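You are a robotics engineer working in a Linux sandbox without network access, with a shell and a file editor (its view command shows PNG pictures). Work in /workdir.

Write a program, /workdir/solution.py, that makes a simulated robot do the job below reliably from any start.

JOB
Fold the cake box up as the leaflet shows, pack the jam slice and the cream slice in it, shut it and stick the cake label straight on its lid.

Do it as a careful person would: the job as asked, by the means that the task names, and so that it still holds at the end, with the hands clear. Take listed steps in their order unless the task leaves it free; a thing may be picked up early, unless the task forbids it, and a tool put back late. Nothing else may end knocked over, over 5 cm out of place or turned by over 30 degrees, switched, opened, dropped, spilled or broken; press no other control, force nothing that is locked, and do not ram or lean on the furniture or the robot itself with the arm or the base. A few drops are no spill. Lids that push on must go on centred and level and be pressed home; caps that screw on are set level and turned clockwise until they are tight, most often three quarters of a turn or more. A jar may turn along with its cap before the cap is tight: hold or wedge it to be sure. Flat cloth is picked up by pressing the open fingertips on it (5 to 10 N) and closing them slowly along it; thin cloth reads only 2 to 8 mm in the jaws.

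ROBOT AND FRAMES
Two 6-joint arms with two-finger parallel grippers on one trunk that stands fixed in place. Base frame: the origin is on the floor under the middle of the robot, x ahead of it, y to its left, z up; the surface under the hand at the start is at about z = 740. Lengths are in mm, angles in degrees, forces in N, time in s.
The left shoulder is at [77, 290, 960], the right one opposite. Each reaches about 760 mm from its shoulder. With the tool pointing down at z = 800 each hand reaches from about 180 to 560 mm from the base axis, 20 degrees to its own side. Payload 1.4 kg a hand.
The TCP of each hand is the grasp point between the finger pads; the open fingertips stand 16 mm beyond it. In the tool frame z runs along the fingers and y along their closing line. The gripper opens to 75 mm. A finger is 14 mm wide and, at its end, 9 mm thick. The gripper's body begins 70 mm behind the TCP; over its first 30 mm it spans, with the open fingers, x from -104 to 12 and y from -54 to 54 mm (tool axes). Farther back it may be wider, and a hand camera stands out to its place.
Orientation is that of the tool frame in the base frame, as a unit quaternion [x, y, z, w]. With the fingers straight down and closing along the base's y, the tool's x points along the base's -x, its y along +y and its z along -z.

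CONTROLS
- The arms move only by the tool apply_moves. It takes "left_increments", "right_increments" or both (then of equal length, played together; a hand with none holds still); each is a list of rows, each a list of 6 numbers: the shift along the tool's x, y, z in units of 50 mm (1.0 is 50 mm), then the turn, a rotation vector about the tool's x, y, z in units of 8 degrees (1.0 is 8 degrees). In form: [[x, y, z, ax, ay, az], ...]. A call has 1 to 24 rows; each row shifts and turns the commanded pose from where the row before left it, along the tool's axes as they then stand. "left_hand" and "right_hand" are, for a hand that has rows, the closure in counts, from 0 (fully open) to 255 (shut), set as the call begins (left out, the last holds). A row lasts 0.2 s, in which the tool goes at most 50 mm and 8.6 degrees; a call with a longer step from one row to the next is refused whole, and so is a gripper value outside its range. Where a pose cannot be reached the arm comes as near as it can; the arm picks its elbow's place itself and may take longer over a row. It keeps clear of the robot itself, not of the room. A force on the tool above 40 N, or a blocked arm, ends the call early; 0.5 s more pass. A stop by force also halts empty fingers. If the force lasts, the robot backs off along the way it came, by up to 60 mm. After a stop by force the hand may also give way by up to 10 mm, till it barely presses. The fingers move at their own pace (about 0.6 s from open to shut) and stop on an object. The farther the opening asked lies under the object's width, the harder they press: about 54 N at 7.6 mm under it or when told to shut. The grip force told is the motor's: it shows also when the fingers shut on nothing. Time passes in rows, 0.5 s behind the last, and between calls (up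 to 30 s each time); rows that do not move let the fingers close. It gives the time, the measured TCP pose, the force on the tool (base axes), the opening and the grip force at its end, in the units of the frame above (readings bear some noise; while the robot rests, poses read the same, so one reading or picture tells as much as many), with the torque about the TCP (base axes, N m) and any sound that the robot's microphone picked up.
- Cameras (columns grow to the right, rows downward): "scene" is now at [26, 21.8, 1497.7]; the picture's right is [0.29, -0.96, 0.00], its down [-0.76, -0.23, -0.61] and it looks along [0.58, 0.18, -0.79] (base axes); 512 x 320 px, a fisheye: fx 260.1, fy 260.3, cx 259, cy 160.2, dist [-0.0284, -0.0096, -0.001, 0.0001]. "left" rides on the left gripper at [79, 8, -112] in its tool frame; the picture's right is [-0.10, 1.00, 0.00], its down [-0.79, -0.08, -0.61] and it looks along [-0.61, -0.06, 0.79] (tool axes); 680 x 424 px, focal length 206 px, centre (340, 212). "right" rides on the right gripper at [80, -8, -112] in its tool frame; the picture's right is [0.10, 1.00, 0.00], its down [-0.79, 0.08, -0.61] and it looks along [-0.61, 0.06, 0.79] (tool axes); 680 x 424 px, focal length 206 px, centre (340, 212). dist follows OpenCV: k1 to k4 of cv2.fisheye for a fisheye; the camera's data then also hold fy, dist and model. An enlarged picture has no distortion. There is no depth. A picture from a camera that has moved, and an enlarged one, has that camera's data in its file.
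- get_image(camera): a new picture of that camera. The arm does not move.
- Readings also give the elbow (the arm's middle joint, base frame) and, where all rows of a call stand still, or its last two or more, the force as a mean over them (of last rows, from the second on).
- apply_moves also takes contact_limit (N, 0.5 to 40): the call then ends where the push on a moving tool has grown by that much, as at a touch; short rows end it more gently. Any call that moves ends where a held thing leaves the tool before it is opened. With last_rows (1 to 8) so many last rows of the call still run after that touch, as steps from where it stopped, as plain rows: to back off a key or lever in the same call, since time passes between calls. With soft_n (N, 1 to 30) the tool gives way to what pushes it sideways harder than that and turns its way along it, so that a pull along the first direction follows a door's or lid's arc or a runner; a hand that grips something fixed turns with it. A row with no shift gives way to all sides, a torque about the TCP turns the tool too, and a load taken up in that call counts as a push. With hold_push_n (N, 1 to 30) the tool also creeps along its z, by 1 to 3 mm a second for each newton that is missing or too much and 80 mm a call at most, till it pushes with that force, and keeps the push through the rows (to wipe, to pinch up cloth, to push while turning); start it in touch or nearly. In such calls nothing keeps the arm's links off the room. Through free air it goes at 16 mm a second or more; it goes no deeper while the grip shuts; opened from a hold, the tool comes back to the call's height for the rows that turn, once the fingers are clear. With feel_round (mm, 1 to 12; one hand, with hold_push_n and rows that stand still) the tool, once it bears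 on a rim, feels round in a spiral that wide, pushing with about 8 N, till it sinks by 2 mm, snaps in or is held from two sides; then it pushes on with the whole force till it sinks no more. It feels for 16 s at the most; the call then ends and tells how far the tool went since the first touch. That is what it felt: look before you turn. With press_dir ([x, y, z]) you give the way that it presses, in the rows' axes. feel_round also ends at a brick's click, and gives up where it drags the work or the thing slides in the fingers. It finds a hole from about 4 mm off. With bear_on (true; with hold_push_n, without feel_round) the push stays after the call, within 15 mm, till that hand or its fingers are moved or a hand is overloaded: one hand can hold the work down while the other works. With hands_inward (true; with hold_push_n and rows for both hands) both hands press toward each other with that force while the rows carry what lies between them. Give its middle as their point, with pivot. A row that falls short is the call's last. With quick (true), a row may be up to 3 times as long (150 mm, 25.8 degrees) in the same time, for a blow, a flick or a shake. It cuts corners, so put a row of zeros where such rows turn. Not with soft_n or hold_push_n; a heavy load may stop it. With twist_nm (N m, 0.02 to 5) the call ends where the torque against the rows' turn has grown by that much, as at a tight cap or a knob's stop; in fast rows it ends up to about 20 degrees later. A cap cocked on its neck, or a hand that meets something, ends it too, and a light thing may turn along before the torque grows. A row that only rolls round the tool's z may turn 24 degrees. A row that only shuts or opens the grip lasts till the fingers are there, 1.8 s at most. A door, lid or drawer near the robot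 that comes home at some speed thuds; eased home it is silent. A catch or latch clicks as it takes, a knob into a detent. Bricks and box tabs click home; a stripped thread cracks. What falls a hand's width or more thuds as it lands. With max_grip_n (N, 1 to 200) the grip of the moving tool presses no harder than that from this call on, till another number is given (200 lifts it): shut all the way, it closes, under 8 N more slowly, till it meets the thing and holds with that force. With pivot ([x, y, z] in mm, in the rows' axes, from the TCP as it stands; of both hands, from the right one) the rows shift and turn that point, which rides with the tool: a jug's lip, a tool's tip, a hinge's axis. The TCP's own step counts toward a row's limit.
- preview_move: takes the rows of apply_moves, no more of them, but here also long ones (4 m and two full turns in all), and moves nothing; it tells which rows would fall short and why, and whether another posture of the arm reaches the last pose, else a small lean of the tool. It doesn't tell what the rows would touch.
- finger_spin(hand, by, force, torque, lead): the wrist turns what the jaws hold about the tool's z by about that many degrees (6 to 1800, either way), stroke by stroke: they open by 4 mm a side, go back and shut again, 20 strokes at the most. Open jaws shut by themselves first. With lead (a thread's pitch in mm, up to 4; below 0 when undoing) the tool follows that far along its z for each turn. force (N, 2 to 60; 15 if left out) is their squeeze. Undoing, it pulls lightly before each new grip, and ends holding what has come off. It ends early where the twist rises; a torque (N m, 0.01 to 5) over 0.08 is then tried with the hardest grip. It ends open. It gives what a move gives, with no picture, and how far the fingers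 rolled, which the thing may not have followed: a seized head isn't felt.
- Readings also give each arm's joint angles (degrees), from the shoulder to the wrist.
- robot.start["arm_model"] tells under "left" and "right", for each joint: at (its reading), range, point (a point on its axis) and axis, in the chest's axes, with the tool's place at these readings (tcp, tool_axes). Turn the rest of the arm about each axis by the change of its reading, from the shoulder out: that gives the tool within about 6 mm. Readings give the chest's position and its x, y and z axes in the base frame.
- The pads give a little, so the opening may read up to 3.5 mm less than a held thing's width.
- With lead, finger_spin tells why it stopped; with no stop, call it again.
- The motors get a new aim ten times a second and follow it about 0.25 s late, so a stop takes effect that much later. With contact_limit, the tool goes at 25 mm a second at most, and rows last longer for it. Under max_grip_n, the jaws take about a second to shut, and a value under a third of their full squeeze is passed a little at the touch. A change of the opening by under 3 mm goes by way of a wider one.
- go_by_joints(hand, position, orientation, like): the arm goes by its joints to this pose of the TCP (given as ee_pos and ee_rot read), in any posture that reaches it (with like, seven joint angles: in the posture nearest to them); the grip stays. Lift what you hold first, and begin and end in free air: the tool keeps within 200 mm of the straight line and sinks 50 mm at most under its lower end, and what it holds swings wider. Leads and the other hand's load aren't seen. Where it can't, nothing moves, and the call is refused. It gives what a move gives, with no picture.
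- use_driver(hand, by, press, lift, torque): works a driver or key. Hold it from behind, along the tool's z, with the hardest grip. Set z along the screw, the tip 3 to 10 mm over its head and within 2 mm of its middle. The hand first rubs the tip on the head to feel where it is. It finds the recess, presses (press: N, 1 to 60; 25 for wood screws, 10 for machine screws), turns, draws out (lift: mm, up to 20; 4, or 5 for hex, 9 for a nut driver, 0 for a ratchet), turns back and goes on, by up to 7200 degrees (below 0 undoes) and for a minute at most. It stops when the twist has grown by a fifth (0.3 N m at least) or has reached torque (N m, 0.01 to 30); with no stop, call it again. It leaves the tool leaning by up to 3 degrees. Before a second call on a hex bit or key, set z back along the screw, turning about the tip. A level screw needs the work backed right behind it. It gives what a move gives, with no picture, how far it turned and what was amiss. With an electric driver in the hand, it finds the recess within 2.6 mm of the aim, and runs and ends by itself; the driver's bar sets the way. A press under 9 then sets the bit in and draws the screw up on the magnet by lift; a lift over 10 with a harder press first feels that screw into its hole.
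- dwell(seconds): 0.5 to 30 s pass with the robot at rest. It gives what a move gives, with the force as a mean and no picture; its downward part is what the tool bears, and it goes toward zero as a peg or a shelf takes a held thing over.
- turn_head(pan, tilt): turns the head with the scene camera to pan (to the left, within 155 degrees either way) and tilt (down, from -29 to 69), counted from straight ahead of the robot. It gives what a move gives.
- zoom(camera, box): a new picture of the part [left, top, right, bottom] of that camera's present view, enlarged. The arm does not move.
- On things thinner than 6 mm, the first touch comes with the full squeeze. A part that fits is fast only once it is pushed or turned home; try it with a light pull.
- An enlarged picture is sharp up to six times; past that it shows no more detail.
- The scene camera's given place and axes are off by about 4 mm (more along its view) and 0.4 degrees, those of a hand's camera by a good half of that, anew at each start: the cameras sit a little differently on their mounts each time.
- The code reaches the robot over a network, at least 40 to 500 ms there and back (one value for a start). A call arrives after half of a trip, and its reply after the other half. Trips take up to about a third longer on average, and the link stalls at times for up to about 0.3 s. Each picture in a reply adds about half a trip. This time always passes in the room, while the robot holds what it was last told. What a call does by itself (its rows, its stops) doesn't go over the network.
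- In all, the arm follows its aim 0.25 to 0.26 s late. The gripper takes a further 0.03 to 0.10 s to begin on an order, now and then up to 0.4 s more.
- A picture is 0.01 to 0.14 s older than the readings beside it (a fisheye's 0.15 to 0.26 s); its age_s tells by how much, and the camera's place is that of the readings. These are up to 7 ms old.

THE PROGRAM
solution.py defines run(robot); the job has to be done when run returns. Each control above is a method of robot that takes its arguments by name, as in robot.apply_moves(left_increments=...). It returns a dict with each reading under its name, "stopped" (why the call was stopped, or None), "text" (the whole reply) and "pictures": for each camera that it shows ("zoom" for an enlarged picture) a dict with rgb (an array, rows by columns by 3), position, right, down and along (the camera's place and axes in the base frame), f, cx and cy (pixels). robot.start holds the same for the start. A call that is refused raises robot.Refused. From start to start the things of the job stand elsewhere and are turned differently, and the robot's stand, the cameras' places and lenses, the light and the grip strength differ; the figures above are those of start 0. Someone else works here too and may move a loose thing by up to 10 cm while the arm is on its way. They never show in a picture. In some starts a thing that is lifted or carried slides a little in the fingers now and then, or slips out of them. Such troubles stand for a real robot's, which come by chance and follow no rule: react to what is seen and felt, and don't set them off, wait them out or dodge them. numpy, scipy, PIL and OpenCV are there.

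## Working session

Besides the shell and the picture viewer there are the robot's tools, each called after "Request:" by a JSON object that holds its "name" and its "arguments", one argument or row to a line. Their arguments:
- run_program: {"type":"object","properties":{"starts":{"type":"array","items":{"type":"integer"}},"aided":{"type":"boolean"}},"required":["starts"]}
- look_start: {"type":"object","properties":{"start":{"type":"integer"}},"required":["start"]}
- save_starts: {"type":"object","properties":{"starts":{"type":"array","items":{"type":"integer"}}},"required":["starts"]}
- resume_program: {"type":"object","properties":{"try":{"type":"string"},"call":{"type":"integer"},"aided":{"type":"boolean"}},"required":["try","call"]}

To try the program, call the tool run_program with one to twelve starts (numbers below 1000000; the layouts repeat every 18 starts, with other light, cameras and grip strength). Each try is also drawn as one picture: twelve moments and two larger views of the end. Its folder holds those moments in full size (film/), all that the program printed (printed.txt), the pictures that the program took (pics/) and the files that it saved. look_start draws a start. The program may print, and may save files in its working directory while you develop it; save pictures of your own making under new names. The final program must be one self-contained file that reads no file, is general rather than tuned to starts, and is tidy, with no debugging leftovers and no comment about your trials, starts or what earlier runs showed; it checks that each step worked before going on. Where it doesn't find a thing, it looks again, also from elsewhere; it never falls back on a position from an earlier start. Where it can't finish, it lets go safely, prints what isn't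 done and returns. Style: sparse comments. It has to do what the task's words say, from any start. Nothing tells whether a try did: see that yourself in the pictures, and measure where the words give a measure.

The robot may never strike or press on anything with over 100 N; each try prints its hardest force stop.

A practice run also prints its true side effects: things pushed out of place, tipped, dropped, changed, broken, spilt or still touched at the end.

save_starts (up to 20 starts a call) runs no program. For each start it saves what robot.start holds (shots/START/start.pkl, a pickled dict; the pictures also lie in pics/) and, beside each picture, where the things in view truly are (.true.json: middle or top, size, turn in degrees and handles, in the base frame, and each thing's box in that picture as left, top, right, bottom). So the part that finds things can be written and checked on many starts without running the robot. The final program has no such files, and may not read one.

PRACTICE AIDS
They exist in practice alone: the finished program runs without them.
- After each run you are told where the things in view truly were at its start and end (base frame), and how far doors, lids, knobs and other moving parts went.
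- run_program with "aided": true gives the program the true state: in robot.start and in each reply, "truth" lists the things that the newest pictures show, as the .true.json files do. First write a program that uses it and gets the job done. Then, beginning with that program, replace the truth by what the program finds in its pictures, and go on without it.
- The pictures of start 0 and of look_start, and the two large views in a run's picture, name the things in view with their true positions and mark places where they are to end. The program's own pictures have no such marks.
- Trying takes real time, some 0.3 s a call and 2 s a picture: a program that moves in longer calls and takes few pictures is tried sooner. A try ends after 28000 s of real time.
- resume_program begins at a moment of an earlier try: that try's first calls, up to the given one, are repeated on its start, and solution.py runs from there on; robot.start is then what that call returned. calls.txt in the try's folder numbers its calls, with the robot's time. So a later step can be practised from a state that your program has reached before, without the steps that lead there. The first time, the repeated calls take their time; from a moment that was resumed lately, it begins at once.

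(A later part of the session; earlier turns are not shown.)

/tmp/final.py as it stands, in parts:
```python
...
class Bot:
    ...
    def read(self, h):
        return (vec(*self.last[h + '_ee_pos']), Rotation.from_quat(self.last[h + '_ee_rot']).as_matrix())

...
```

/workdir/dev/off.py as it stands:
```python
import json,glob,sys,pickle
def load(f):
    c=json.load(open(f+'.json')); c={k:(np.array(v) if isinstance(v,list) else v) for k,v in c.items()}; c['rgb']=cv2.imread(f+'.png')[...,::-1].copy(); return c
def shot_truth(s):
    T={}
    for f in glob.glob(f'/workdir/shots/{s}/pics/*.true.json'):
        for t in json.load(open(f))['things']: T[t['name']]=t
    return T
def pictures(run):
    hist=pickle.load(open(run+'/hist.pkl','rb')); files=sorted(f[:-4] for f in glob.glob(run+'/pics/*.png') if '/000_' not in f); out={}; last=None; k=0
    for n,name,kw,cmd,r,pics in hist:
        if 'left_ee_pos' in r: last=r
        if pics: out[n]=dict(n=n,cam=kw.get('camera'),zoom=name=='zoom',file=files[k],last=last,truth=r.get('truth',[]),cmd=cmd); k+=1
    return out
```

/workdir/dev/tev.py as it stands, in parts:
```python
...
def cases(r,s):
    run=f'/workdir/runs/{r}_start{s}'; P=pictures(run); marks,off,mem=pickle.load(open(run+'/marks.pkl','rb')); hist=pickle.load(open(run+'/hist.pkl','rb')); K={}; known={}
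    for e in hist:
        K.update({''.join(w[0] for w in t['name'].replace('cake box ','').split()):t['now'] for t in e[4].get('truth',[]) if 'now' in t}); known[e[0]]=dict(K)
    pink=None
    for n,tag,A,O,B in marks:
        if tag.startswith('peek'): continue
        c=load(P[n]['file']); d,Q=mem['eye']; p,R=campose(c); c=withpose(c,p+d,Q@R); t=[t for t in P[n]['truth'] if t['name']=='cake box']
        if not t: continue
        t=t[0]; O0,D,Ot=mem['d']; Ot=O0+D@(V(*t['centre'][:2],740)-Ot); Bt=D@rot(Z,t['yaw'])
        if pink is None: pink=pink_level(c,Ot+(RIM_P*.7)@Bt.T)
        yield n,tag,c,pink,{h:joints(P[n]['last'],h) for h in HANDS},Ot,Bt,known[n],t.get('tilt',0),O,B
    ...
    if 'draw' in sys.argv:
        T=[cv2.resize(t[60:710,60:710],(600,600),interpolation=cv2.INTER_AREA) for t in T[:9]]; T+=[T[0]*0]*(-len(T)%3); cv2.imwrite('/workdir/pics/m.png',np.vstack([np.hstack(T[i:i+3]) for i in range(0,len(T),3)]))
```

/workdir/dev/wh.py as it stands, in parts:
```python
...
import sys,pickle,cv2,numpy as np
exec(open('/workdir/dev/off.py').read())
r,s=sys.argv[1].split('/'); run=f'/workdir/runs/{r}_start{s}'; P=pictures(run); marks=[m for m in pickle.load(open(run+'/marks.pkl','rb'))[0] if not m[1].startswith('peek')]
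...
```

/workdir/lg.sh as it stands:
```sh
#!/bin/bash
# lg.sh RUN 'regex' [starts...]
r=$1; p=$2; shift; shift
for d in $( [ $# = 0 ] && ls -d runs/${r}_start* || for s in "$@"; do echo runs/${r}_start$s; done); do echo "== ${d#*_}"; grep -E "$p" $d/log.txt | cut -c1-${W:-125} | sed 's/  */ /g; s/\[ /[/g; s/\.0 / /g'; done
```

Request:
{"name": "run_program", "arguments": {
  "starts": [1,3,5,6,7,8,10,11],
  "aided": true
}}

```text
start 1: the program ran to its end; ended at 245 s after 165 calls; force stops 0; side effects: none; picture: runs/084_start1/film.png
truly, at the start (base frame, mm): cake box middle [476.0, -134.0, 741.0], turned -90.0 degrees; jam slice middle [411.0, 244.0, 753.0], turned 110.0 degrees; cake box inside top [480.0, -134.0, 742.0], turned -90.0 degrees; cream slice middle [523.0, 289.0, 753.0], turned -120.0 degrees; cake label middle [497.0, -486.0, 815.0], turned -68.0 degrees; cake box front wall middle [404.0, -134.0, 741.0], turned to 0.0 degrees (shut 90.0, open 0.0); cake box right front ear middle [406.0, -237.0, 741.0], turned to -0.0 degrees (shut 90.0, open 0.0); cake box left front ear middle [405.0, -31.0, 741.0], turned to -0.0 degrees (shut 90.0, open 0.0); cake box right outer wall middle [477.0, -246.0, 741.0], turned to -0.0 degrees (shut 90.0, open 0.0); cake box right wall top middle [477.0, -274.0, 741.0], turned to -0.0 degrees (shut 90.0, open 0.0); cake box left outer wall middle [475.0, -22.0, 741.0], turned to -0.0 degrees (shut 90.0, open 0.0); cake box right inner wall middle [477.0, -302.0, 741.0], turned to -0.0 degrees (shut 90.0, open 0.0); cake box left wall top middle [475.0, 6.0, 741.0], turned to -0.0 degrees (shut 90.0, open 0.0); cake box left inner wall middle [474.0, 34.0, 741.0], turned to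 -0.0 degrees (shut 90.0, open 0.0); cake box back wall middle [548.0, -133.0, 741.0], turned to -0.0 degrees (shut 90.0, open 0.0); cake box right back ear middle [547.0, -236.0, 741.0], turned to 0.0 degrees (shut 90.0, open 0.0)
truly, at the end (base frame, mm): cake box middle [328.0, -13.0, 741.0], turned -90.0 degrees; jam slice middle [399.0, 329.0, 753.0], turned 180.0 degrees; cake box inside top [332.0, -13.0, 742.0], turned -90.0 degrees; cream slice middle [523.0, 289.0, 753.0], turned -120.0 degrees; cake label middle [497.0, -486.0, 815.0], turned -68.0 degrees; cake box right inner wall middle [327.0, -157.0, 771.0], turned to 4.7 degrees (shut 90.0, open 0.0); cake box left inner wall middle [328.0, 129.0, 771.0], turned to 9.4 degrees (shut 90.0, open 0.0); cake box right wall top middle [327.0, -151.0, 743.0], turned to 74.6 degrees (shut 90.0, open 0.0); cake box left wall top middle [328.0, 126.0, 744.0], turned to 74.1 degrees (shut 90.0, open 0.0); cake box right outer wall middle [327.0, -125.0, 741.0], turned to 0.0 degrees (shut 90.0, open 0.0); cake box right front ear middle [257.0, -116.0, 741.0], turned to 0.5 degrees (shut 90.0, open 0.0); cake box left outer wall middle [328.0, 99.0, 741.0], turned to 0.6 degrees (shut 90.0, open 0.0); cake box left front ear middle [258.0, 90.0, 741.0], turned to 0.1 degrees (shut 90.0, open 0.0); cake box right back ear middle [398.0, -116.0, 741.0], turned to 0.3 degrees (shut 90.0, open 0.0); cake box left back ear middle [398.0, 90.0, 741.0], turned to 0.4 degrees (shut 90.0, open 0.0); cake box right lid wing middle [471.0, -88.0, 760.0], turned to 99.9 degrees (shut 90.0, open 0.0)
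truly, parts that move: cake box front wall turns from 90 (shut) to 0 (open) degrees: 0 at the start, 0 to 0.3 on the way, 0.2 at the end; cake box right front ear turns from 90 (shut) to 0 (open) degrees: -0 at the start, -0 to 0.5 on the way, 0.5 at the end; cake box left front ear turns from 90 (shut) to 0 (open) degrees: -0 at the start, -0 to 0.1 on the way, 0.1 at the end; cake box right outer wall turns from 90 (shut) to 0 (open) degrees: -0 at the start, -0 to 0.1 on the way, 0 at the end; cake box right wall top turns from 90 (shut) to 0 (open) degrees: -0 at the start, -0 to 145.4 on the way, 74.6 at the end; cake box left outer wall turns from 90 (shut) to 0 (open) degrees: -0 at the start, -0 to 0.8 on the way, 0.6 at the end; cake box right inner wall turns from 90 (shut) to 0 (open) degrees: -0 at the start, -0 to 17.4 on the way, 4.7 at the end; cake box left wall top turns from 90 (shut) to 0 (open) degrees: -0 at the start, -0.3 to 138.4 on the way, 74.1 at the end
165; 245; ; slide_box@145: the box has been moved; slide_box@153: the box has been moved; slide_box@161: the box has been moved; Not done: folding the box, packing the slices, shutting the box, sticking the label on (the box has been moved)

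start 3: the program ran to its end; ended at 264 s after 185 calls; force stops 0; side effects: none; picture: runs/084_start3/film.png
truly, at the start (base frame, mm): cake box middle [407.0, -41.0, 741.0], turned -89.0 degrees; jam slice middle [354.0, 199.0, 753.0], turned -63.0 degrees; cake box inside top [411.0, -41.0, 742.0], turned -89.0 degrees; cream slice middle [621.0, 228.0, 753.0], turned -139.0 degrees; cake label middle [468.0, -371.0, 815.0], turned -108.0 degrees; cake box right front ear middle [339.0, -145.0, 741.0], turned to -0.0 degrees (shut 90.0, open 0.0); cake box left front ear middle [335.0, 61.0, 741.0], turned to -0.0 degrees (shut 90.0, open 0.0); cake box right outer wall middle [409.0, -153.0, 741.0], turned to -0.0 degrees (shut 90.0, open 0.0); cake box right wall top middle [409.0, -181.0, 741.0], turned to -0.0 degrees (shut 90.0, open 0.0); cake box front wall middle [335.0, -42.0, 741.0], turned to 0.0 degrees (shut 90.0, open 0.0); cake box right inner wall middle [410.0, -209.0, 741.0], turned to -0.0 degrees (shut 90.0, open 0.0); cake box left outer wall middle [405.0, 71.0, 741.0], turned to -0.0 degrees (shut 90.0, open 0.0); cake box left wall top middle [405.0, 99.0, 741.0], turned to -0.0 degrees (shut 90.0, open 0.0); cake box left inner wall middle [404.0, 127.0, 741.0], turned to -0.0 degrees (shut 90.0, open 0.0); cake box right back ear middle [479.0, -143.0, 741.0], turned to 0.0 degrees (shut 90.0, open 0.0); cake box left back ear middle [475.0, 63.0, 741.0], turned to 0.0 degrees (shut 90.0, open 0.0)
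truly, at the end (base frame, mm): cake box middle [318.0, -3.0, 741.0], turned -89.0 degrees; jam slice middle [399.0, 328.0, 753.0], turned 0.0 degrees; cake box inside top [322.0, -3.0, 742.0], turned -89.0 degrees; cream slice middle [499.0, 362.0, 753.0], turned -179.0 degrees; cake label middle [468.0, -371.0, 815.0], turned -108.0 degrees; cake box right inner wall middle [321.0, -146.0, 771.0], turned to 3.7 degrees (shut 90.0, open 0.0); cake box left inner wall middle [315.0, 141.0, 771.0], turned to 4.2 degrees (shut 90.0, open 0.0); cake box right wall top middle [321.0, -141.0, 743.0], turned to 76.7 degrees (shut 90.0, open 0.0); cake box left wall top middle [315.0, 136.0, 743.0], turned to 75.4 degrees (shut 90.0, open 0.0); cake box right outer wall middle [320.0, -115.0, 741.0], turned to 0.0 degrees (shut 90.0, open 0.0); cake box left outer wall middle [316.0, 109.0, 741.0], turned to 0.0 degrees (shut 90.0, open 0.0); cake box right front ear middle [250.0, -107.0, 741.0], turned to 0.0 degrees (shut 90.0, open 0.0); cake box left front ear middle [246.0, 99.0, 741.0], turned to 0.1 degrees (shut 90.0, open 0.0); cake box right back ear middle [390.0, -104.0, 741.0], turned to 0.3 degrees (shut 90.0, open 0.0); cake box left back ear middle [386.0, 102.0, 741.0], turned to 0.3 degrees (shut 90.0, open 0.0); label feeder middle [513.0, -386.0, 777.0], turned -108.0 degrees
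truly, parts that move: cake box right front ear turns from 90 (shut) to 0 (open) degrees: -0 at the start, -0 to -0 on the way, 0 at the end; cake box left front ear turns from 90 (shut) to 0 (open) degrees: -0 at the start, -0 to 0.1 on the way, 0.1 at the end; cake box right outer wall turns from 90 (shut) to 0 (open) degrees: -0 at the start, -0 to -0 on the way, 0 at the end; cake box right wall top turns from 90 (shut) to 0 (open) degrees: -0 at the start, -0 to 147.6 on the way, 76.7 at the end; cake box front wall turns from 90 (shut) to 0 (open) degrees: 0 at the start, 0 to 0.2 on the way, 0.2 at the end; cake box right inner wall turns from 90 (shut) to 0 (open) degrees: -0 at the start, -0 to 16 on the way, 3.7 at the end; cake box left outer wall turns from 90 (shut) to 0 (open) degrees: -0 at the start, -0.1 to 0.4 on the way, 0 at the end; cake box left wall top turns from 90 (shut) to 0 (open) degrees: -0 at the start, -0 to 147.6 on the way, 75.4 at the end
185; 264; ; make_room@51: the cream slice has been moved; slide_box@165: the box has been moved; slide_box@173: the box has been moved; slide_box@181: the box has been moved; Not done: folding the box, packing the slices, shutting the box, sticking the label on (the box has been moved)

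start 5: the program ran to its end; ended at 783 s after 501 calls; force stops 0; side effects: none; picture: runs/084_start5/film.png
truly, at the start (base frame, mm): cake box middle [320.0, -40.0, 741.0], turned -117.0 degrees; jam slice middle [238.0, 159.0, 753.0], turned -88.0 degrees; cake box inside top [323.0, -42.0, 742.0], turned -117.0 degrees; cream slice middle [375.0, 386.0, 753.0], turned 69.0 degrees; cake label middle [353.0, -340.0, 815.0], turned -98.0 degrees; cake box left inner wall middle [397.0, 109.0, 741.0], turned to -0.0 degrees (shut 90.0, open 0.0); cake box left wall top middle [384.0, 85.0, 741.0], turned to -0.0 degrees (shut 90.0, open 0.0); cake box left front ear middle [305.0, 84.0, 741.0], turned to -0.0 degrees (shut 90.0, open 0.0); cake box left outer wall middle [371.0, 60.0, 741.0], turned to -0.0 degrees (shut 90.0, open 0.0); cake box right back ear middle [335.0, -164.0, 741.0], turned to 0.0 degrees (shut 90.0, open 0.0); cake box right outer wall middle [269.0, -139.0, 741.0], turned to -0.0 degrees (shut 90.0, open 0.0); cake box right wall top middle [256.0, -165.0, 741.0], turned to -0.0 degrees (shut 90.0, open 0.0); cake box left back ear middle [430.0, 20.0, 741.0], turned to 0.0 degrees (shut 90.0, open 0.0); cake box right inner wall middle [243.0, -189.0, 741.0], turned to -0.0 degrees (shut 90.0, open 0.0); cake box back wall middle [384.0, -73.0, 741.0], turned to -0.0 degrees (shut 90.0, open 0.0); cake box right lid wing middle [403.0, -192.0, 741.0], turned to 0.0 degrees (shut 90.0, open 0.0)
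truly, at the end (base frame, mm): cake box middle [357.0, -3.0, 741.0], turned -85.0 degrees; cream slice middle [350.0, 27.0, 755.0], turned 10.0 degrees; cake label middle [359.0, -32.0, 792.0], turned -84.0 degrees; label feeder middle [401.0, -347.0, 777.0], turned -98.0 degrees; cake box right wall top middle [365.0, -86.0, 793.0], turned to 95.5 degrees (shut 90.0, open 0.0); cake box left wall top middle [350.0, 81.0, 793.0], turned to 90.0 degrees (shut 90.0, open 0.0); cake box right front ear middle [337.0, -89.0, 767.0], turned to 89.3 degrees (shut 90.0, open 0.0); cake box right outer wall middle [365.0, -88.0, 767.0], turned to 89.5 degrees (shut 90.0, open 0.0); cake box right inner wall middle [365.0, -83.0, 767.0], turned to 83.6 degrees (shut 90.0, open 0.0); cake box left outer wall middle [350.0, 83.0, 767.0], turned to 89.4 degrees (shut 90.0, open 0.0); cake box left front ear middle [322.0, 78.0, 767.0], turned to 89.3 degrees (shut 90.0, open 0.0); cake box right lid wing middle [368.0, -77.0, 772.0], turned to 97.8 degrees (shut 90.0, open 0.0); cake box left inner wall middle [350.0, 78.0, 768.0], turned to 89.2 degrees (shut 90.0, open 0.0); cake box left lid wing middle [355.0, 72.0, 772.0], turned to 97.6 degrees (shut 90.0, open 0.0); cake box lid middle [362.0, -2.0, 791.0], turned to 96.1 degrees (shut 90.0, open 0.0); cake box front wall middle [310.0, -7.0, 767.0], turned to 85.8 degrees (shut 90.0, open 0.0)
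truly, parts that move: cake box left inner wall turns from 90 (shut) to 0 (open) degrees: -0 at the start, -1.7 to 106.7 on the way, 89.2 at the end; cake box left wall top turns from 90 (shut) to 0 (open) degrees: -0 at the start, -0 to 147.1 on the way, 90 at the end; cake box left front ear turns from 90 (shut) to 0 (open) degrees: -0 at the start, -42 to 172 on the way, 89.3 at the end; cake box left outer wall turns from 90 (shut) to 0 (open) degrees: -0 at the start, -0.4 to 90.3 on the way, 89.4 at the end; cake box right back ear turns from 90 (shut) to 0 (open) degrees: 0 at the start, -22 to 171.7 on the way, 89.3 at the end; cake box right outer wall turns from 90 (shut) to 0 (open) degrees: -0 at the start, -0.7 to 90.5 on the way, 89.5 at the end; cake box right wall top turns from 90 (shut) to 0 (open) degrees: -0 at the start, -0 to 150.5 on the way, 95.5 at the end; cake box left back ear turns from 90 (shut) to 0 (open) degrees: 0 at the start, -39.9 to 172 on the way, 89.3 at the end
501; 782;

start 6: the program ran to its end; ended at 908 s after 579 calls; force stops 0; side effects: bx label is still touched; picture: runs/084_start6/film.png
truly, at the start (base frame, mm): cake box middle [459.0, -125.0, 741.0], turned -57.0 degrees; jam slice middle [643.0, 74.0, 755.0], turned -158.0 degrees; cake box inside top [462.0, -123.0, 742.0], turned -57.0 degrees; cream slice middle [425.0, 264.0, 753.0], turned 128.0 degrees; cake label middle [480.0, -500.0, 815.0], turned -75.0 degrees; cake box front wall middle [399.0, -164.0, 741.0], turned to -0.0 degrees (shut 90.0, open 0.0); cake box right front ear middle [456.0, -250.0, 741.0], turned to -0.0 degrees (shut 90.0, open 0.0); cake box left front ear middle [344.0, -76.0, 741.0], turned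 to -0.0 degrees (shut 90.0, open 0.0); cake box left inner wall middle [368.0, 16.0, 741.0], turned to 0.0 degrees (shut 90.0, open 0.0); cake box left wall top middle [383.0, -7.0, 741.0], turned to 0.0 degrees (shut 90.0, open 0.0); cake box right outer wall middle [520.0, -219.0, 741.0], turned to -0.0 degrees (shut 90.0, open 0.0); cake box left outer wall middle [398.0, -31.0, 741.0], turned to 0.0 degrees (shut 90.0, open 0.0); cake box right wall top middle [535.0, -243.0, 741.0], turned to -0.0 degrees (shut 90.0, open 0.0); cake box right inner wall middle [550.0, -266.0, 741.0], turned to -0.0 degrees (shut 90.0, open 0.0); cake box back wall middle [520.0, -86.0, 741.0], turned to -0.0 degrees (shut 90.0, open 0.0); cake box left back ear middle [462.0, 0.0, 741.0], turned to 0.0 degrees (shut 90.0, open 0.0)
truly, at the end (base frame, mm): jam slice middle [395.0, -53.0, 755.0], turned -173.0 degrees; cream slice middle [383.0, 7.0, 755.0], turned -171.0 degrees; cake label middle [320.0, -291.0, 938.0], turned -91.0 degrees; cake box right wall top middle [397.0, -103.0, 793.0], turned to 89.9 degrees (shut 90.0, open 0.0); cake box right outer wall middle [398.0, -105.0, 767.0], turned to 89.4 degrees (shut 90.0, open 0.0); cake box right inner wall middle [397.0, -100.0, 768.0], turned to 89.3 degrees (shut 90.0, open 0.0); cake box right lid wing middle [401.0, -94.0, 775.0], turned to 97.9 degrees (shut 90.0, open 0.0); cake box left wall top middle [377.0, 63.0, 793.0], turned to 89.0 degrees (shut 90.0, open 0.0); cake box right back ear middle [426.0, -99.0, 767.0], turned to 89.3 degrees (shut 90.0, open 0.0); cake box left outer wall middle [377.0, 65.0, 767.0], turned to 89.4 degrees (shut 90.0, open 0.0); cake box left inner wall middle [377.0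, 60.0, 768.0], turned to 90.2 degrees (shut 90.0, open 0.0); cake box left lid wing middle [383.0, 55.0, 775.0], turned to 97.9 degrees (shut 90.0, open 0.0); cake box left back ear middle [406.0, 67.0, 767.0], turned to 89.3 degrees (shut 90.0, open 0.0); cake box tuck flap middle [346.0, -25.0, 771.0], turned to 83.4 degrees (shut 90.0, open 0.0); cake box front wall middle [340.0, -26.0, 767.0], turned to 86.4 degrees (shut 90.0, open 0.0); cake box lid middle [394.0, -19.0, 793.0], turned to 94.9 degrees (shut 90.0, open 0.0)
truly, parts that move: cake box front wall turns from 90 (shut) to 0 (open) degrees: -0 at the start, -0 to 155.6 on the way, 86.4 at the end; cake box right front ear turns from 90 (shut) to 0 (open) degrees: -0 at the start, -46.4 to 172 on the way, 89.3 at the end; cake box left front ear turns from 90 (shut) to 0 (open) degrees: -0 at the start, -46.4 to 172 on the way, 89.3 at the end; cake box left inner wall turns from 90 (shut) to 0 (open) degrees: 0 at the start, -2 to 107.2 on the way, 90.2 at the end; cake box left wall top turns from 90 (shut) to 0 (open) degrees: 0 at the start, 0 to 150.7 on the way, 89 at the end; cake box right outer wall turns from 90 (shut) to 0 (open) degrees: -0 at the start, -0.7 to 90.3 on the way, 89.4 at the end; cake box left outer wall turns from 90 (shut) to 0 (open) degrees: 0 at the start, -1.1 to 90.3 on the way, 89.4 at the end; cake box right wall top turns from 90 (shut) to 0 (open) degrees: -0 at the start, -0 to 147.6 on the way, 89.9 at the end
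579; 908; ; slide_box@159: the box has been moved; slide_box@167: the box has been moved; pack@386: the jam slice has been moved; stick_label@551: the label is not on the lid; stick_label@564: the cake label is not to be seen; stick_label@578: the cake label is not to be seen; Not done: sticking the label on (the cake label is not to be seen)

start 7: the program ran to its end; ended at 287 s after 185 calls; force stops 0; side effects: none; picture: runs/084_start7/film.png
truly, at the start (base frame, mm): cake box middle [379.0, -127.0, 741.0], turned 55.0 degrees; jam slice middle [387.0, 147.0, 753.0], turned -86.0 degrees; cake box inside top [376.0, -125.0, 742.0], turned 55.0 degrees; cream slice middle [286.0, 151.0, 753.0], turned -1.0 degrees; cake label middle [322.0, -426.0, 815.0], turned -68.0 degrees; cake box left wall top middle [299.0, -242.0, 741.0], turned to -0.0 degrees (shut 90.0, open 0.0); cake box left inner wall middle [283.0, -264.0, 741.0], turned to 0.0 degrees (shut 90.0, open 0.0); cake box right lid wing middle [317.0, 35.0, 741.0], turned to 0.0 degrees (shut 90.0, open 0.0); cake box left outer wall middle [315.0, -219.0, 741.0], turned to -0.0 degrees (shut 90.0, open 0.0); cake box left front ear middle [378.0, -252.0, 741.0], turned to -0.0 degrees (shut 90.0, open 0.0); cake box tuck flap middle [207.0, -6.0, 741.0], turned to -0.0 degrees (shut 90.0, open 0.0); cake box lid middle [262.0, -45.0, 741.0], turned to -0.0 degrees (shut 90.0, open 0.0); cake box left back ear middle [263.0, -171.0, 741.0], turned to 0.0 degrees (shut 90.0, open 0.0); cake box right back ear middle [381.0, -2.0, 741.0], turned to 0.0 degrees (shut 90.0, open 0.0); label feeder middle [367.0, -408.0, 777.0], turned -68.0 degrees; cake box back wall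 middle [320.0, -86.0, 741.0], turned to -0.0 degrees (shut 90.0, open 0.0)
truly, at the end (base frame, mm): cake box middle [312.0, -9.0, 741.0], turned -90.0 degrees; jam slice middle [488.0, 300.0, 753.0], turned 0.0 degrees; cake box inside top [316.0, -9.0, 742.0], turned -90.0 degrees; cream slice middle [399.0, 359.0, 753.0], turned 0.0 degrees; cake label middle [322.0, -426.0, 815.0], turned -68.0 degrees; label feeder middle [367.0, -408.0, 777.0], turned -68.0 degrees; cake box right inner wall middle [312.0, -151.0, 771.0], turned to 4.8 degrees (shut 90.0, open 0.0); cake box left inner wall middle [312.0, 134.0, 771.0], turned to 4.7 degrees (shut 90.0, open 0.0); cake box right wall top middle [312.0, -147.0, 743.0], turned to 77.3 degrees (shut 90.0, open 0.0); cake box left wall top middle [312.0, 129.0, 743.0], turned to 76.6 degrees (shut 90.0, open 0.0); cake box right outer wall middle [312.0, -121.0, 741.0], turned to 0.0 degrees (shut 90.0, open 0.0); cake box right front ear middle [242.0, -112.0, 741.0], turned to 0.1 degrees (shut 90.0, open 0.0); cake box left outer wall middle [312.0, 103.0, 741.0], turned to 0.0 degrees (shut 90.0, open 0.0); cake box right back ear middle [382.0, -112.0, 741.0], turned to 0.3 degrees (shut 90.0, open 0.0); cake box left front ear middle [242.0, 94.0, 741.0], turned to 0.1 degrees (shut 90.0, open 0.0); cake box left back ear middle [382.0, 94.0, 741.0], turned to 0.3 degrees (shut 90.0, open 0.0)
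truly, parts that move: cake box left wall top turns from 90 (shut) to 0 (open) degrees: -0 at the start, -0 to 146.9 on the way, 76.6 at the end; cake box left inner wall turns from 90 (shut) to 0 (open) degrees: 0 at the start, 0 to 17.4 on the way, 4.7 at the end; cake box right lid wing turns from 90 (shut) to 0 (open) degrees: 0 at the start, 0 to 172 on the way, 100.3 at the end; cake box left outer wall turns from 90 (shut) to 0 (open) degrees: -0 at the start, -0 to 0.1 on the way, 0 at the end; cake box left front ear turns from 90 (shut) to 0 (open) degrees: -0 at the start, -0 to 0.1 on the way, 0.1 at the end; cake box tuck flap turns from 90 (shut) to 0 (open) degrees: -0 at the start, -0 to 0.2 on the way, 0.2 at the end; cake box lid turns from 90 (shut) to 0 (open) degrees: -0 at the start, -0 to 0.2 on the way, 0 at the end; cake box left back ear turns from 90 (shut) to 0 (open) degrees: 0 at the start, 0 to 0.3 on the way, 0.3 at the end
185; 287; ; slide_box@165: the box has been moved; slide_box@173: the box has been moved; slide_box@181: the box has been moved; Not done: folding the box, packing the slices, shutting the box, sticking the label on (the box has been moved)

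start 8: the program ran to its end; ended at 265 s after 173 calls; force stops 0; side effects: none; picture: runs/084_start8/film.png
truly, at the start (base frame, mm): cake box middle [346.0, -60.0, 741.0], turned -92.0 degrees; jam slice middle [418.0, 227.0, 753.0], turned 145.0 degrees; cake box inside top [350.0, -60.0, 742.0], turned -92.0 degrees; cream slice middle [318.0, 160.0, 755.0], turned 158.0 degrees; cake label middle [471.0, -385.0, 815.0], turned -67.0 degrees; cake box right outer wall middle [341.0, -172.0, 741.0], turned to -0.0 degrees (shut 90.0, open 0.0); cake box right wall top middle [340.0, -200.0, 741.0], turned to -0.0 degrees (shut 90.0, open 0.0); cake box right back ear middle [412.0, -165.0, 741.0], turned to 0.0 degrees (shut 90.0, open 0.0); cake box right inner wall middle [339.0, -227.0, 741.0], turned to -0.0 degrees (shut 90.0, open 0.0); cake box right front ear middle [272.0, -160.0, 741.0], turned to -0.0 degrees (shut 90.0, open 0.0); cake box back wall middle [418.0, -62.0, 741.0], turned to -0.0 degrees (shut 90.0, open 0.0); cake box right lid wing middle [486.0, -161.0, 741.0], turned to 0.0 degrees (shut 90.0, open 0.0); cake box front wall middle [274.0, -57.0, 741.0], turned to -0.0 degrees (shut 90.0, open 0.0); cake box lid middle [488.0, -65.0, 741.0], turned to -0.0 degrees (shut 90.0, open 0.0); cake box left front ear middle [279.0, 46.0, 741.0], turned to -0.0 degrees (shut 90.0, open 0.0); cake box left wall top middle [351.0, 81.0, 741.0], turned to -0.0 degrees (shut 90.0, open 0.0)
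truly, at the end (base frame, mm): cake box middle [317.0, -6.0, 741.0], turned -90.0 degrees; jam slice middle [494.0, 374.0, 753.0], turned -179.0 degrees; cake box inside top [321.0, -6.0, 742.0], turned -90.0 degrees; cream slice middle [402.0, 326.0, 753.0], turned -179.0 degrees; cake label middle [471.0, -385.0, 815.0], turned -67.0 degrees; cake box right inner wall middle [318.0, -147.0, 771.0], turned to 8.5 degrees (shut 90.0, open 0.0); cake box left inner wall middle [317.0, 138.0, 771.0], turned to 3.9 degrees (shut 90.0, open 0.0); cake box right wall top middle [318.0, -144.0, 743.0], turned to 75.6 degrees (shut 90.0, open 0.0); cake box left wall top middle [317.0, 133.0, 743.0], turned to 74.8 degrees (shut 90.0, open 0.0); cake box right outer wall middle [317.0, -118.0, 741.0], turned to 0.0 degrees (shut 90.0, open 0.0); cake box left outer wall middle [317.0, 106.0, 741.0], turned to 0.0 degrees (shut 90.0, open 0.0); cake box right front ear middle [247.0, -109.0, 741.0], turned to 0.0 degrees (shut 90.0, open 0.0); cake box left front ear middle [246.0, 97.0, 741.0], turned to 0.1 degrees (shut 90.0, open 0.0); cake box right back ear middle [388.0, -108.0, 741.0], turned to 0.4 degrees (shut 90.0, open 0.0); cake box left back ear middle [387.0, 98.0, 741.0], turned to 0.3 degrees (shut 90.0, open 0.0); label feeder middle [516.0, -366.0, 777.0], turned -67.0 degrees
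truly, parts that move: cake box right outer wall turns from 90 (shut) to 0 (open) degrees: -0 at the start, -0 to 0.1 on the way, 0 at the end; cake box right wall top turns from 90 (shut) to 0 (open) degrees: -0 at the start, -0 to 141.5 on the way, 75.6 at the end; cake box right back ear turns from 90 (shut) to 0 (open) degrees: 0 at the start, 0 to 0.4 on the way, 0.4 at the end; cake box right inner wall turns from 90 (shut) to 0 (open) degrees: -0 at the start, -0 to 23.2 on the way, 8.5 at the end; cake box right front ear turns from 90 (shut) to 0 (open) degrees: -0 at the start, -0 to -0 on the way, 0 at the end; cake box back wall turns from 90 (shut) to 0 (open) degrees: -0 at the start, -0.1 to -0 on the way, -0.1 at the end; cake box right lid wing turns from 90 (shut) to 0 (open) degrees: 0 at the start, 0 to 172 on the way, 100.5 at the end; cake box front wall turns from 90 (shut) to 0 (open) degrees: -0 at the start, -0 to 0.3 on the way, 0.3 at the end
173; 265; ; slide_box@153: the box has been moved; slide_box@161: the box has been moved; slide_box@169: the box has been moved; Not done: folding the box, packing the slices, shutting the box, sticking the label on (the box has been moved)

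start 10: the program ran to its end; ended at 839 s after 588 calls; force stops 1, the hardest at 40 N; side effects: none; picture: runs/084_start10/film.png
truly, at the start (base frame, mm): cake box middle [427.0, -31.0, 741.0], turned -57.0 degrees; jam slice middle [444.0, 286.0, 753.0], turned -169.0 degrees; cake box inside top [430.0, -29.0, 742.0], turned -57.0 degrees; cream slice middle [578.0, 171.0, 755.0], turned -43.0 degrees; cake label middle [336.0, -307.0, 815.0], turned -120.0 degrees; cake box right front ear middle [424.0, -156.0, 741.0], turned to -0.0 degrees (shut 90.0, open 0.0); cake box front wall middle [367.0, -70.0, 741.0], turned to -0.0 degrees (shut 90.0, open 0.0); label feeder middle [378.0, -331.0, 777.0], turned -120.0 degrees; cake box right outer wall middle [488.0, -125.0, 741.0], turned to -0.0 degrees (shut 90.0, open 0.0); cake box right wall top middle [503.0, -149.0, 741.0], turned to -0.0 degrees (shut 90.0, open 0.0); cake box right inner wall middle [518.0, -172.0, 741.0], turned to -0.0 degrees (shut 90.0, open 0.0); cake box left front ear middle [312.0, 17.0, 741.0], turned to -0.0 degrees (shut 90.0, open 0.0); cake box right back ear middle [542.0, -80.0, 741.0], turned to 0.0 degrees (shut 90.0, open 0.0); cake box back wall middle [488.0, 8.0, 741.0], turned to -0.0 degrees (shut 90.0, open 0.0); cake box left outer wall middle [366.0, 63.0, 741.0], turned to 0.0 degrees (shut 90.0, open 0.0); cake box left wall top middle [351.0, 87.0, 741.0], turned to -0.0 degrees (shut 90.0, open 0.0)
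truly, at the end (base frame, mm): cake box middle [364.0, 58.0, 741.0], turned -87.0 degrees; cream slice middle [359.0, 84.0, 755.0], turned 2.0 degrees; cake label middle [372.0, 30.0, 792.0], turned -86.0 degrees; label feeder middle [378.0, -331.0, 777.0], turned -120.0 degrees; cake box left wall top middle [359.0, 142.0, 793.0], turned to 94.6 degrees (shut 90.0, open 0.0); cake box left front ear middle [330.0, 140.0, 767.0], turned to 89.3 degrees (shut 90.0, open 0.0); cake box left outer wall middle [359.0, 144.0, 767.0], turned to 89.4 degrees (shut 90.0, open 0.0); cake box left inner wall middle [359.0, 139.0, 767.0], turned to 84.6 degrees (shut 90.0, open 0.0); cake box left lid wing middle [364.0, 136.0, 772.0], turned to 90.1 degrees (shut 90.0, open 0.0); cake box lid middle [369.0, 59.0, 791.0], turned to 96.9 degrees (shut 90.0, open 0.0); cake box front wall middle [316.0, 55.0, 766.0], turned to 84.2 degrees (shut 90.0, open 0.0); cake box tuck flap middle [322.0, 56.0, 766.0], turned to 81.8 degrees (shut 90.0, open 0.0); cake box back wall middle [412.0, 61.0, 767.0], turned to 85.7 degrees (shut 90.0, open 0.0); cake box right wall top middle [369.0, -25.0, 793.0], turned to 93.1 degrees (shut 90.0, open 0.0); cake box right front ear middle [340.0, -27.0, 767.0], turned to 89.3 degrees (shut 90.0, open 0.0); cake box right outer wall middle [369.0, -28.0, 767.0], turned to 89.4 degrees (shut 90.0, open 0.0)
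truly, parts that move: cake box right front ear turns from 90 (shut) to 0 (open) degrees: -0 at the start, -44.2 to 172 on the way, 89.3 at the end; cake box front wall turns from 90 (shut) to 0 (open) degrees: -0 at the start, -0 to 154.8 on the way, 84.2 at the end; cake box right outer wall turns from 90 (shut) to 0 (open) degrees: -0 at the start, -0.4 to 90.5 on the way, 89.4 at the end; cake box right wall top turns from 90 (shut) to 0 (open) degrees: -0 at the start, -0 to 150.5 on the way, 93.1 at the end; cake box right inner wall turns from 90 (shut) to 0 (open) degrees: -0 at the start, -1.5 to 107.1 on the way, 86.1 at the end; cake box left front ear turns from 90 (shut) to 0 (open) degrees: -0 at the start, -44.2 to 172 on the way, 89.3 at the end; cake box right back ear turns from 90 (shut) to 0 (open) degrees: 0 at the start, -23.1 to 172 on the way, 89.3 at the end; cake box back wall turns from 90 (shut) to 0 (open) degrees: -0 at the start, -0.1 to 154.6 on the way, 85.7 at the end
588; 838; ; shut_lid@482: hinge l stands at 70 degrees

start 11: the program ran to its end; ended at 312 s after 184 calls; force stops 0; side effects: none; picture: runs/084_start11/film.png
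truly, at the start (base frame, mm): cake box middle [463.0, -60.0, 741.0], turned 103.0 degrees; jam slice middle [464.0, 190.0, 753.0], turned -115.0 degrees; cake box inside top [459.0, -61.0, 742.0], turned 103.0 degrees; cream slice middle [286.0, 113.0, 753.0], turned 99.0 degrees; cake label middle [452.0, -402.0, 815.0], turned -86.0 degrees; cake box left lid wing middle [345.0, -187.0, 741.0], turned to 0.0 degrees (shut 90.0, open 0.0); cake box right back ear middle [371.0, 24.0, 741.0], turned to 0.0 degrees (shut 90.0, open 0.0); cake box left back ear middle [418.0, -176.0, 741.0], turned to 0.0 degrees (shut 90.0, open 0.0); cake box right lid wing middle [301.0, 1.0, 741.0], turned to 0.0 degrees (shut 90.0, open 0.0); cake box right inner wall middle [425.0, 103.0, 741.0], turned to -0.0 degrees (shut 90.0, open 0.0); cake box right wall top middle [431.0, 76.0, 741.0], turned to -0.0 degrees (shut 90.0, open 0.0); cake box lid middle [324.0, -92.0, 741.0], turned to -0.0 degrees (shut 90.0, open 0.0); cake box tuck flap middle [258.0, -108.0, 741.0], turned to -0.0 degrees (shut 90.0, open 0.0); cake box right outer wall middle [438.0, 49.0, 741.0], turned to -0.0 degrees (shut 90.0, open 0.0); cake box back wall middle [393.0, -77.0, 741.0], turned to -0.0 degrees (shut 90.0, open 0.0); cake box left outer wall middle [488.0, -169.0, 741.0], turned to -0.0 degrees (shut 90.0, open 0.0)
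truly, at the end (base frame, mm): cake box middle [310.0, -15.0, 741.0], turned -89.0 degrees; jam slice middle [504.0, 325.0, 753.0], turned 0.0 degrees; cake box inside top [314.0, -15.0, 742.0], turned -89.0 degrees; cream slice middle [399.0, 354.0, 753.0], turned -180.0 degrees; cake label middle [452.0, -402.0, 815.0], turned -86.0 degrees; cake box right inner wall middle [312.0, -158.0, 772.0], turned to 3.6 degrees (shut 90.0, open 0.0); cake box left inner wall middle [308.0, 127.0, 771.0], turned to 5.1 degrees (shut 90.0, open 0.0); cake box right wall top middle [312.0, -154.0, 744.0], turned to 77.2 degrees (shut 90.0, open 0.0); cake box right outer wall middle [311.0, -127.0, 741.0], turned to 0.8 degrees (shut 90.0, open 0.0); cake box left wall top middle [308.0, 123.0, 743.0], turned to 76.0 degrees (shut 90.0, open 0.0); cake box right front ear middle [241.0, -119.0, 741.0], turned to 0.0 degrees (shut 90.0, open 0.0); cake box right back ear middle [381.0, -117.0, 741.0], turned to 0.3 degrees (shut 90.0, open 0.0); cake box left outer wall middle [308.0, 97.0, 741.0], turned to 0.0 degrees (shut 90.0, open 0.0); label feeder middle [500.0, -398.0, 777.0], turned -86.0 degrees; cake box left front ear middle [238.0, 87.0, 741.0], turned to 0.5 degrees (shut 90.0, open 0.0); cake box left back ear middle [379.0, 89.0, 741.0], turned to 0.3 degrees (shut 90.0, open 0.0)
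truly, parts that move: cake box left lid wing turns from 90 (shut) to 0 (open) degrees: 0 at the start, 0 to 172 on the way, 98.3 at the end; cake box right back ear turns from 90 (shut) to 0 (open) degrees: 0 at the start, 0 to 0.3 on the way, 0.3 at the end; cake box left back ear turns from 90 (shut) to 0 (open) degrees: 0 at the start, 0 to 0.3 on the way, 0.3 at the end; cake box right lid wing turns from 90 (shut) to 0 (open) degrees: 0 at the start, 0 to 172 on the way, 100.8 at the end; cake box right inner wall turns from 90 (shut) to 0 (open) degrees: -0 at the start, -0 to 15.6 on the way, 3.6 at the end; cake box right wall top turns from 90 (shut) to 0 (open) degrees: -0 at the start, -0 to 149.4 on the way, 77.2 at the end; cake box lid turns from 90 (shut) to 0 (open) degrees: -0 at the start, -0 to 0.4 on the way, 0 at the end; cake box tuck flap turns from 90 (shut) to 0 (open) degrees: -0 at the start, -0 to 0.1 on the way, 0.1 at the end
184; 312; ; slide_box@164: the box has been moved; slide_box@172: the box has been moved; slide_box@180: the box has been moved; Not done: folding the box, packing the slices, shutting the box, sticking the label on (the box has been moved)
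```

```bash
cd /workdir; for s in 1 3 5 6 7 8 10 11; do echo "== $s: $(grep -E 'STRAY|^==' runs/084_start$s/log.txt | awk '/^==/{n=$2} /STRAY/{if($3>60) printf "%s@%s:%s ", n,$1,$3}')"; done; W=160 ./lg.sh 084 'LOOK|^==|UPSET|FOUND|close|label|in box|CAL' 5
```

```text
== 1: calibrate@right:right slide_box@145:717 slide_box@153:707 slide_box@161:733 
== 3: calibrate@right:right lid_wing@130:120 lid_wing@148:141 slide_box@165:1110 slide_box@173:1071 slide_box@181:1143 
== 5: calibrate@right:right slide_box@75:252 slide_box@143:237 ear@291:335 
== 6: calibrate@right:right slide_box@159:729 slide_box@167:703 slide_box@175:691 start_front@186:276 slide_box@246:185 
== 7: calibrate@right:right slide_box@165:703 slide_box@173:713 slide_box@181:725 
== 8: calibrate@right:right side_flap@97:61 lid_wing@118:139 lid_wing@136:76 slide_box@153:939 slide_box@161:1077 slide_box@169:1012 
== 10: calibrate@right:right lid_wing@139:139 slide_box@156:641 ear@308:364 
== 11: calibrate@right:right slide_box@164:1048 slide_box@172:930 slide_box@180:995 
== start5
== calibrate
CAL 28 [-0.2 -0.1 0. ] -0.21
== locate cake label
30 FOUND cake label 0.82 [353.2 -340.4 815. ] -98 [1.5 -0.1] 0.4
== locate jam slice
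32 FOUND jam slice 0.84 [236.5 157.7 767. ] -88 [-2.1 -1.4] 0.7
== locate cream slice
34 FOUND cream slice 0.78 [373.5 385.1 767. ] 70 [-2.9 -0.6] 1.0
== make_room jam slice
35 FOUND jam slice 0.83 [236.5 157.8 767. ] -88 [-2. -1.4] 0.6
 close jam slice 0.57 [0.6 2.3 0. ] 1.6
47 FOUND jam slice 0.81 [462.1 331.1 767. ] -180 [-3.1 -1.2] -0.3
== make_room cream slice
48 FOUND cream slice 0.78 [373.5 385.2 767. ] 70 [-2.9 -0.4] 0.9
== side_flap left 18
50 LOOK q0.85 [0.3 -0.5] 0 
72 LOOK q0.86 [0.2 -0.2] 0.1 lwt80-5 liw2+5
== slide_box left -1
82 LOOK q0.85 [0.4 -1. ] 0.3 lwt80-4
== side_flap right 18
105 LOOK q0.85 [0.4 -0.9] 0.5 lwt80-4
== lid_wing right
123 LOOK q0.85 [0.5 -0.8] 0.1 rlw100+7 lwt80-4
== lid_wing left
140 LOOK q0.86 [0.5 -0.9] -0 rlw100+8 lwt80-4
== slide_box right 1
150 LOOK q0.83 [-0.6 -0.1] 0.8 lwt80-4
== start_front
164 LOOK q0.91 [-0.2 0.1] 0.7 lwt80-4
== tuck_flap
177 LOOK q0.91 [-0. 0.3] 0.7 lwt80-4
== back_wall
199 LOOK q0.91 [-0.3 0. ] -0 rbe0-33 lwt80-5 liw1+4
== front_wall
210 LOOK q0.91 [0.7 -0. ] -0 lwt80-4
== slide_box right 1
220 LOOK q0.92 [-0. 0.3] 0.7 rlw100+10
== ear right b
227 LOOK q0.82 [0.5 -0. ] 0.8 rlw100+9 lfe-27-5 llw100+4 lwt79-4
236 LOOK q0.83 [0.4 -0.1] 0.7 l-62+4 tf46+10 lfe-27-5 lwt79-4
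== ear right f
245 LOOK q0.82 [-0.1 -0.7] -0.2 rlw100+4 lfe-27-5 lwt79-4
== side_wall right
268 LOOK q0.84 [-0.4 -0.3] 0.1 l-62+4 tf46+5 rlw100+7 riw82-7
288 LOOK q0.85 [-0.8 -0.4] -0.1 fw85-17 bw67+20 tf46-4 rlw100+9
== ear left b
295 LOOK q0.79 [-0.5 -0.1] -0 rlw100+9
304 LOOK q0.81 [-0.9 -0.1] -0.2 tf46-5 rlw100+9
== ear left f
313 LOOK q0.81 [-0.9 0. ] 0.3 tf46-5 rlw100+9 lfe90+6
== side_wall left
342 LOOK q0.73 [-1.5 -0. ] -0.2 tf46-5 rlw100+9 lwt90+5
== wing_in left
343 LOOK q0.75 [-1.4 -0. ] -0.2 tf46-4 rlw100+9 lwt90+4
== pack jam slice 33
349 LOOK q0.87 [-1.3 -0.2] 0 tf46-4 rlw100+9 lwt90+4
350 FOUND jam slice 0.82 [462. 331. 767.] -180 [-3.2 -1.3] -0.3
 in box [-319.8 123.1 27. ]
 close jam slice 0.77 [3.7 0.7 0. ] -0.4
358 LOOK q0.87 [-1.3 -0.2] 0 tf46-4 rlw100+9 lwt90+4
369 FOUND jam slice 0.85 [386.6 -33.2 768.5] -173 [-0.2 0.2] -0.3
 in box [32.9 5.2 28.5]
== pack cream slice -31
370 LOOK q0.88 [-0.8 0.2] 0.5 tf46-5 rlw98+10 llw100-11 lwt90+4
371 FOUND cream slice 0.72 [373.5 385.2 767. ] 70 [-2.9 -0.5] 1.0
 in box [-384.6 49.5 27. ]
 close cream slice 0.66 [2.9 1.1 0. ] -0.6
379 LOOK q0.85 [-0.7 0.2] 0.6 tf46-5 rlw98+11 lwt90+4
390 FOUND cream slice 0.79 [376.6 29.3 768.5] 8 [-0.5 -0.4] 0.0
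 in box [-32.1 1.2 28.5]
== wing_in right
391 LOOK q0.88 [-1.6 0.4] 0 tf46-4 rlw98+9 lwt90+4
== shut_lid
393 LOOK q0.88 [-1.6 0.4] 0.1 tf46-4 rlw98+9 lwt90+4
403 LOOK q0.79 [-0.6 -0.1] 0.3 tilt1 tf46-6 rlw98+10 llw99+5
466 LOOK q0.92 [0.6 0.2] -0.1 tf85-6 rlw98-10 llw98-10 lwt90+4
== stick_label
468 LOOK q0.93 [0.7 0.6] -0.1 tf85-6 rlw98-10 llw98-10 lwt90+4
469 FOUND cake label 0.83 [353.4 -340.2 815. ] -98 [1.7 0.1] 0.4
 close cake label 0.79 [-0.7 2.3 0. ] -0.1
481 LOOK q0.93 [0.9 0.6] -0.1 tf85-6 rlw98-10 llw98-10 lwt90+4
501 LOOK q0.96 [-0.1 0.5] 0.5 tf83-5 rlw98-10 llw98-10 lwt90+4
 label 0.67 [28.9 -3. 53. ] 1.2
```

```bash
cd /workdir; cat > dev/mp.py <<'EOF'
# montage of program pictures by call number: python3 dev/mp.py cols width RUN/START:n,n,n ...
import sys,pickle,cv2,numpy as np
exec(open('/workdir/dev/off.py').read())
cols,w=map(int,sys.argv[1:3]); T=[]
for a in sys.argv[3:]:
    r,ns=a.split(':'); P=pictures('/workdir/runs/'+r.replace('/','_start'))
    for n in map(int,ns.split(',')):
        n=max(k for k in P if k<=n); im=cv2.imread(P[n]['file']+'.png'); im=cv2.resize(im,(w,w*im.shape[0]//im.shape[1]),interpolation=cv2.INTER_AREA); cv2.putText(im,f'{r} {n}',(4,16),0,.5,(0,255,255),1); T.append(im)
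H=max(t.shape[0] for t in T); T=[np.pad(t,((0,H-t.shape[0]),(0,0),(0,0))) for t in T]
while len(T)%cols: T.append(T[0]*0)
cv2.imwrite('/workdir/pics/m.png',np.vstack([np.hstack(T[i:i+cols]) for i in range(0,len(T),cols)]))
EOF
python3 dev/mp.py 3 500 084/3:162,165 084/10:308 084/6:551,550,563; W=150 ./lg.sh 084 '.' 6 | tail -75
```

```text
393 FOUND jam slice 0.81 [518.8 362. 767. ] -180 [-2.9 -1.2] 0.6
 in box [-365.8 137.8 27. ]
 take jam slice [518.8 362. 747. ] (np.float64(0.26917794922309213), 20)
 close jam slice 0.72 [1.9 1.2 0. ] -0.4
 gap 41.5
400 LOOK q0.97 [-0.1 -0.2] 0.6 tf44-5 rlw101+17 riw90-4 lwt89+4
402 STRAY 0
 down 41.5
411 FOUND jam slice 0.86 [437.3 -51. 768.5] -172 [-0.7 0.2] 0.6
 in box [33.8 5.1 28.5]
== pack cream slice -31
412 LOOK q0.95 [-0.1 -0.9] 0.3 tf44-4 rlw99+17 riw90-4 llw101-13 lwt89+5
413 FOUND cream slice 0.82 [401.4 330.3 767. ] -181 [-2.1 -1.7] -0.5
 in box [-350. 20.6 27. ]
 take cream slice [401.4 330.3 747. ] (np.float64(-0.9053551121678822), 20)
 close cream slice 0.69 [1. 0.3 0. ] 1.3
 gap 42.0
421 LOOK q0.95 [-0.1 -0.9] 0.3 tf44-4 rlw99+16 riw90-4 llw101-13 lwt89+5
423 STRAY 0
 down 42.0
432 FOUND cream slice 0.79 [426.3 10.7 768.5] -172 [-1.1 -0.1] -0.1
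 in box [-30.1 1.2 28.5]
== wing_in right
433 LOOK q0.96 [-0.1 -1. ] 0.6 tf44-4 riw90-4 llw98-11 lwt89+5
== shut_lid
435 LOOK q0.95 [0.2 -1.1] 0.7 tf44-4 rlw99+14 riw90-5 llw98-11 lwt89+5
438 STRAY 0
444 743 held fw=87 bw=84 | 385 -24 -82 [-41 -45 30] [-2 -5 -5]
445 LOOK q0.96 [1. -0.1] 0.1 tf44-5 riw90-5 lwt89+4 liw90-4
448 750 [1. 7.] fw=87 bw=84 l=-64 tf=44 llw=98? rlw=99 | 385 -24 -82 [39 164 124] [1 -2 1]
451 753 [7. 6.] fw=87 bw=84 l=-61 tf=44 llw=98 rlw=99 | 385 -24 -82 [39 150 132] [-2 5 2]
455 758 [6. 14.] fw=87 bw=84 l=-48 tf=60 llw=98 rlw=99 | 385 -24 -82 [39 117 153] [1 -3 1]
459 763 [12. 9.] fw=87 bw=84 l=-31 tf=72 llw=98 rlw=99 | 385 -24 -82 [39 77 165] [0 2 0]
462 766 [8. 8.] fw=87 bw=84 l=-22 tf=92 llw=98 rlw=99 | 385 -25 -82 [36 58 150] [3 -5 -2]
466 770 [7. 12.] fw=87 bw=84 l=-12 tf=105 llw=98 rlw=99 | 385 -25 -82 [37 40 142] [1 -2 0]
470 774 [5. 12.] fw=87 bw=84 l=-5 tf=116 llw=98 rlw=98 | 385 -25 -82 [38 37 135] [-3 9 3]
474 778 [14. 8.] fw=87 bw=84 l=3 tf=114 llw=98 rlw=98 | 385 -25 -82 [39 27 134] [-9 24 6]
483 788 [2. 17.] fw=87 bw=84 l=12 tf=122 llw=98 rlw=98 | 384 -25 -82 [39 15 126] [1 -2 1]
487 792 [1. 8.] fw=86 bw=84 l=28 tf=116 llw=98 rlw=98 | 384 -25 -82 [39 -3 118] [2 -5 -3]
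491 796 [4. 5.] fw=86 bw=84 l=41 tf=115 llw=98 rlw=98 | 387 -23 -82 [38 -12 104] [2 -2 -2]
494 799 [0. 6.] fw=86 bw=84 l=58 tf=104 llw=98 rlw=98 | 393 -24 -79 [41 -21 88] [2 -5 0]
495 800 [1. 5.] fw=86 bw=84 l=67 tf=102 llw=98 rlw=98 | 393 -24 -79 [41 -25 75] [3 -5 0]
497 802 [-1. -1.] fw=86 bw=84 l=74 tf=97 llw=98 rlw=98 | 395 -23 -79 [40 -28 67] [-2 1 -3]
502 806 [7. 6.] fw=86 bw=84 l=80 tf=92 llw=98 rlw=98 | 394 -24 -80 [38 -5 73] [-1 4 0]
506 810 [-1. 7.] fw=86 bw=84 l=82 tf=91 llw=98 rlw=98 | 391 -26 -81 [39 -5 69] [0 -2 2]
510 814 [6. 6.] fw=86 bw=84 l=89 tf=88 llw=98 rlw=98 | 388 -26 -83 [40 -8 62] [0 3 0]
511 816 [7. 6.] fw=86 bw=84 l=97 tf=81 llw=98 rlw=98 | 388 -26 -83 [40 -8 54] [-1 4 -1]
512 817 home fw=86 bw=84 l=98 tf=80 llw=98 rlw=98 | 388 -26 -83 [40 -9 52] [2 -2 -5]
513 819 shut fw=86 bw=84 l=89 tf=88 llw=98 rlw=98 | 388 -26 -83 [39 -9 119] [-1 2 2]
515 LOOK q0.95 [0.2 -0.5] 0.4 tf88-13 rlw98-10 riw89-4 llw98-9 liw90-4
== stick_label
517 LOOK q0.95 [0.2 -0.7] 0.4 tf88-13 rlw98-10 riw89-4 llw98-9 liw90-4
518 FOUND cake label 0.82 [479.1 -499.6 815. ] -76 [1. -0.1] -0.2
 close cake label 0.8 [5.8 1.2 0. ] 0.6
530 LOOK q0.95 [0.2 -0.7] 0.4 tf88-13 rlw98-10 riw89-4 llw98-9 liw90-4
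532 STRAY 0
 [546] ['stopped in row 1 (right hand): the held thing left the tool; the commanded pose is now the measured one']
551 LOOK q0.95 [0.3 -0.1] 0.1 tf83-7 rlw98-10 riw89-4 llw98-10 lwt89+4 liw90-4
 label 0.37 [53.5 -4. 53. ] 0.1
551 UPSET stick_label the label is not on the lid
== stick_label
553 LOOK q0.95 [0.2 0.4] 0.1 tf83-7 rlw98-10 riw89-4 llw98-10 lwt89+4 liw90-4
554 FOUND cake label 0.18 [443. -604.5 815. ] 114 [199.5 -178.5] 15.8
556 FOUND cake label 0.27 [310.8 -556. 815. ] -182 [67.2 -130. ] 78.1
560 FOUND cake label 0.17 [571. -409.2 815. ] 93 [323.5 14.8] -6.8
564 FOUND cake label 0.14 [611.8 -248.4 815. ] -88 [366.2 177.6] -7.3
564 UPSET stick_label the cake label is not to be seen
== stick_label
567 LOOK q0.95 [0.2 0.3] 0.1 tf83-7 rlw98-10 riw89-4 llw98-10 lwt89+4 liw90-4
568 FOUND cake label 0.27 [391.4 -434.9 815. ] -76 [142.9 -10.9] 5.4
570 FOUND cake label 0.28 [311.7 -551.6 815. ] -180 [63.1 -127.6] 81.7
574 FOUND cake label 0.17 [571. -410.4 815. ] 91 [323.5 16.6] -8.4
578 FOUND cake label 0.17 [629. -213.1 815. ] -86 [382.5 213.9] -6.0
578 UPSET stick_label the cake label is not to be seen
Not done: sticking the label on (the cake label is not to be seen)
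```

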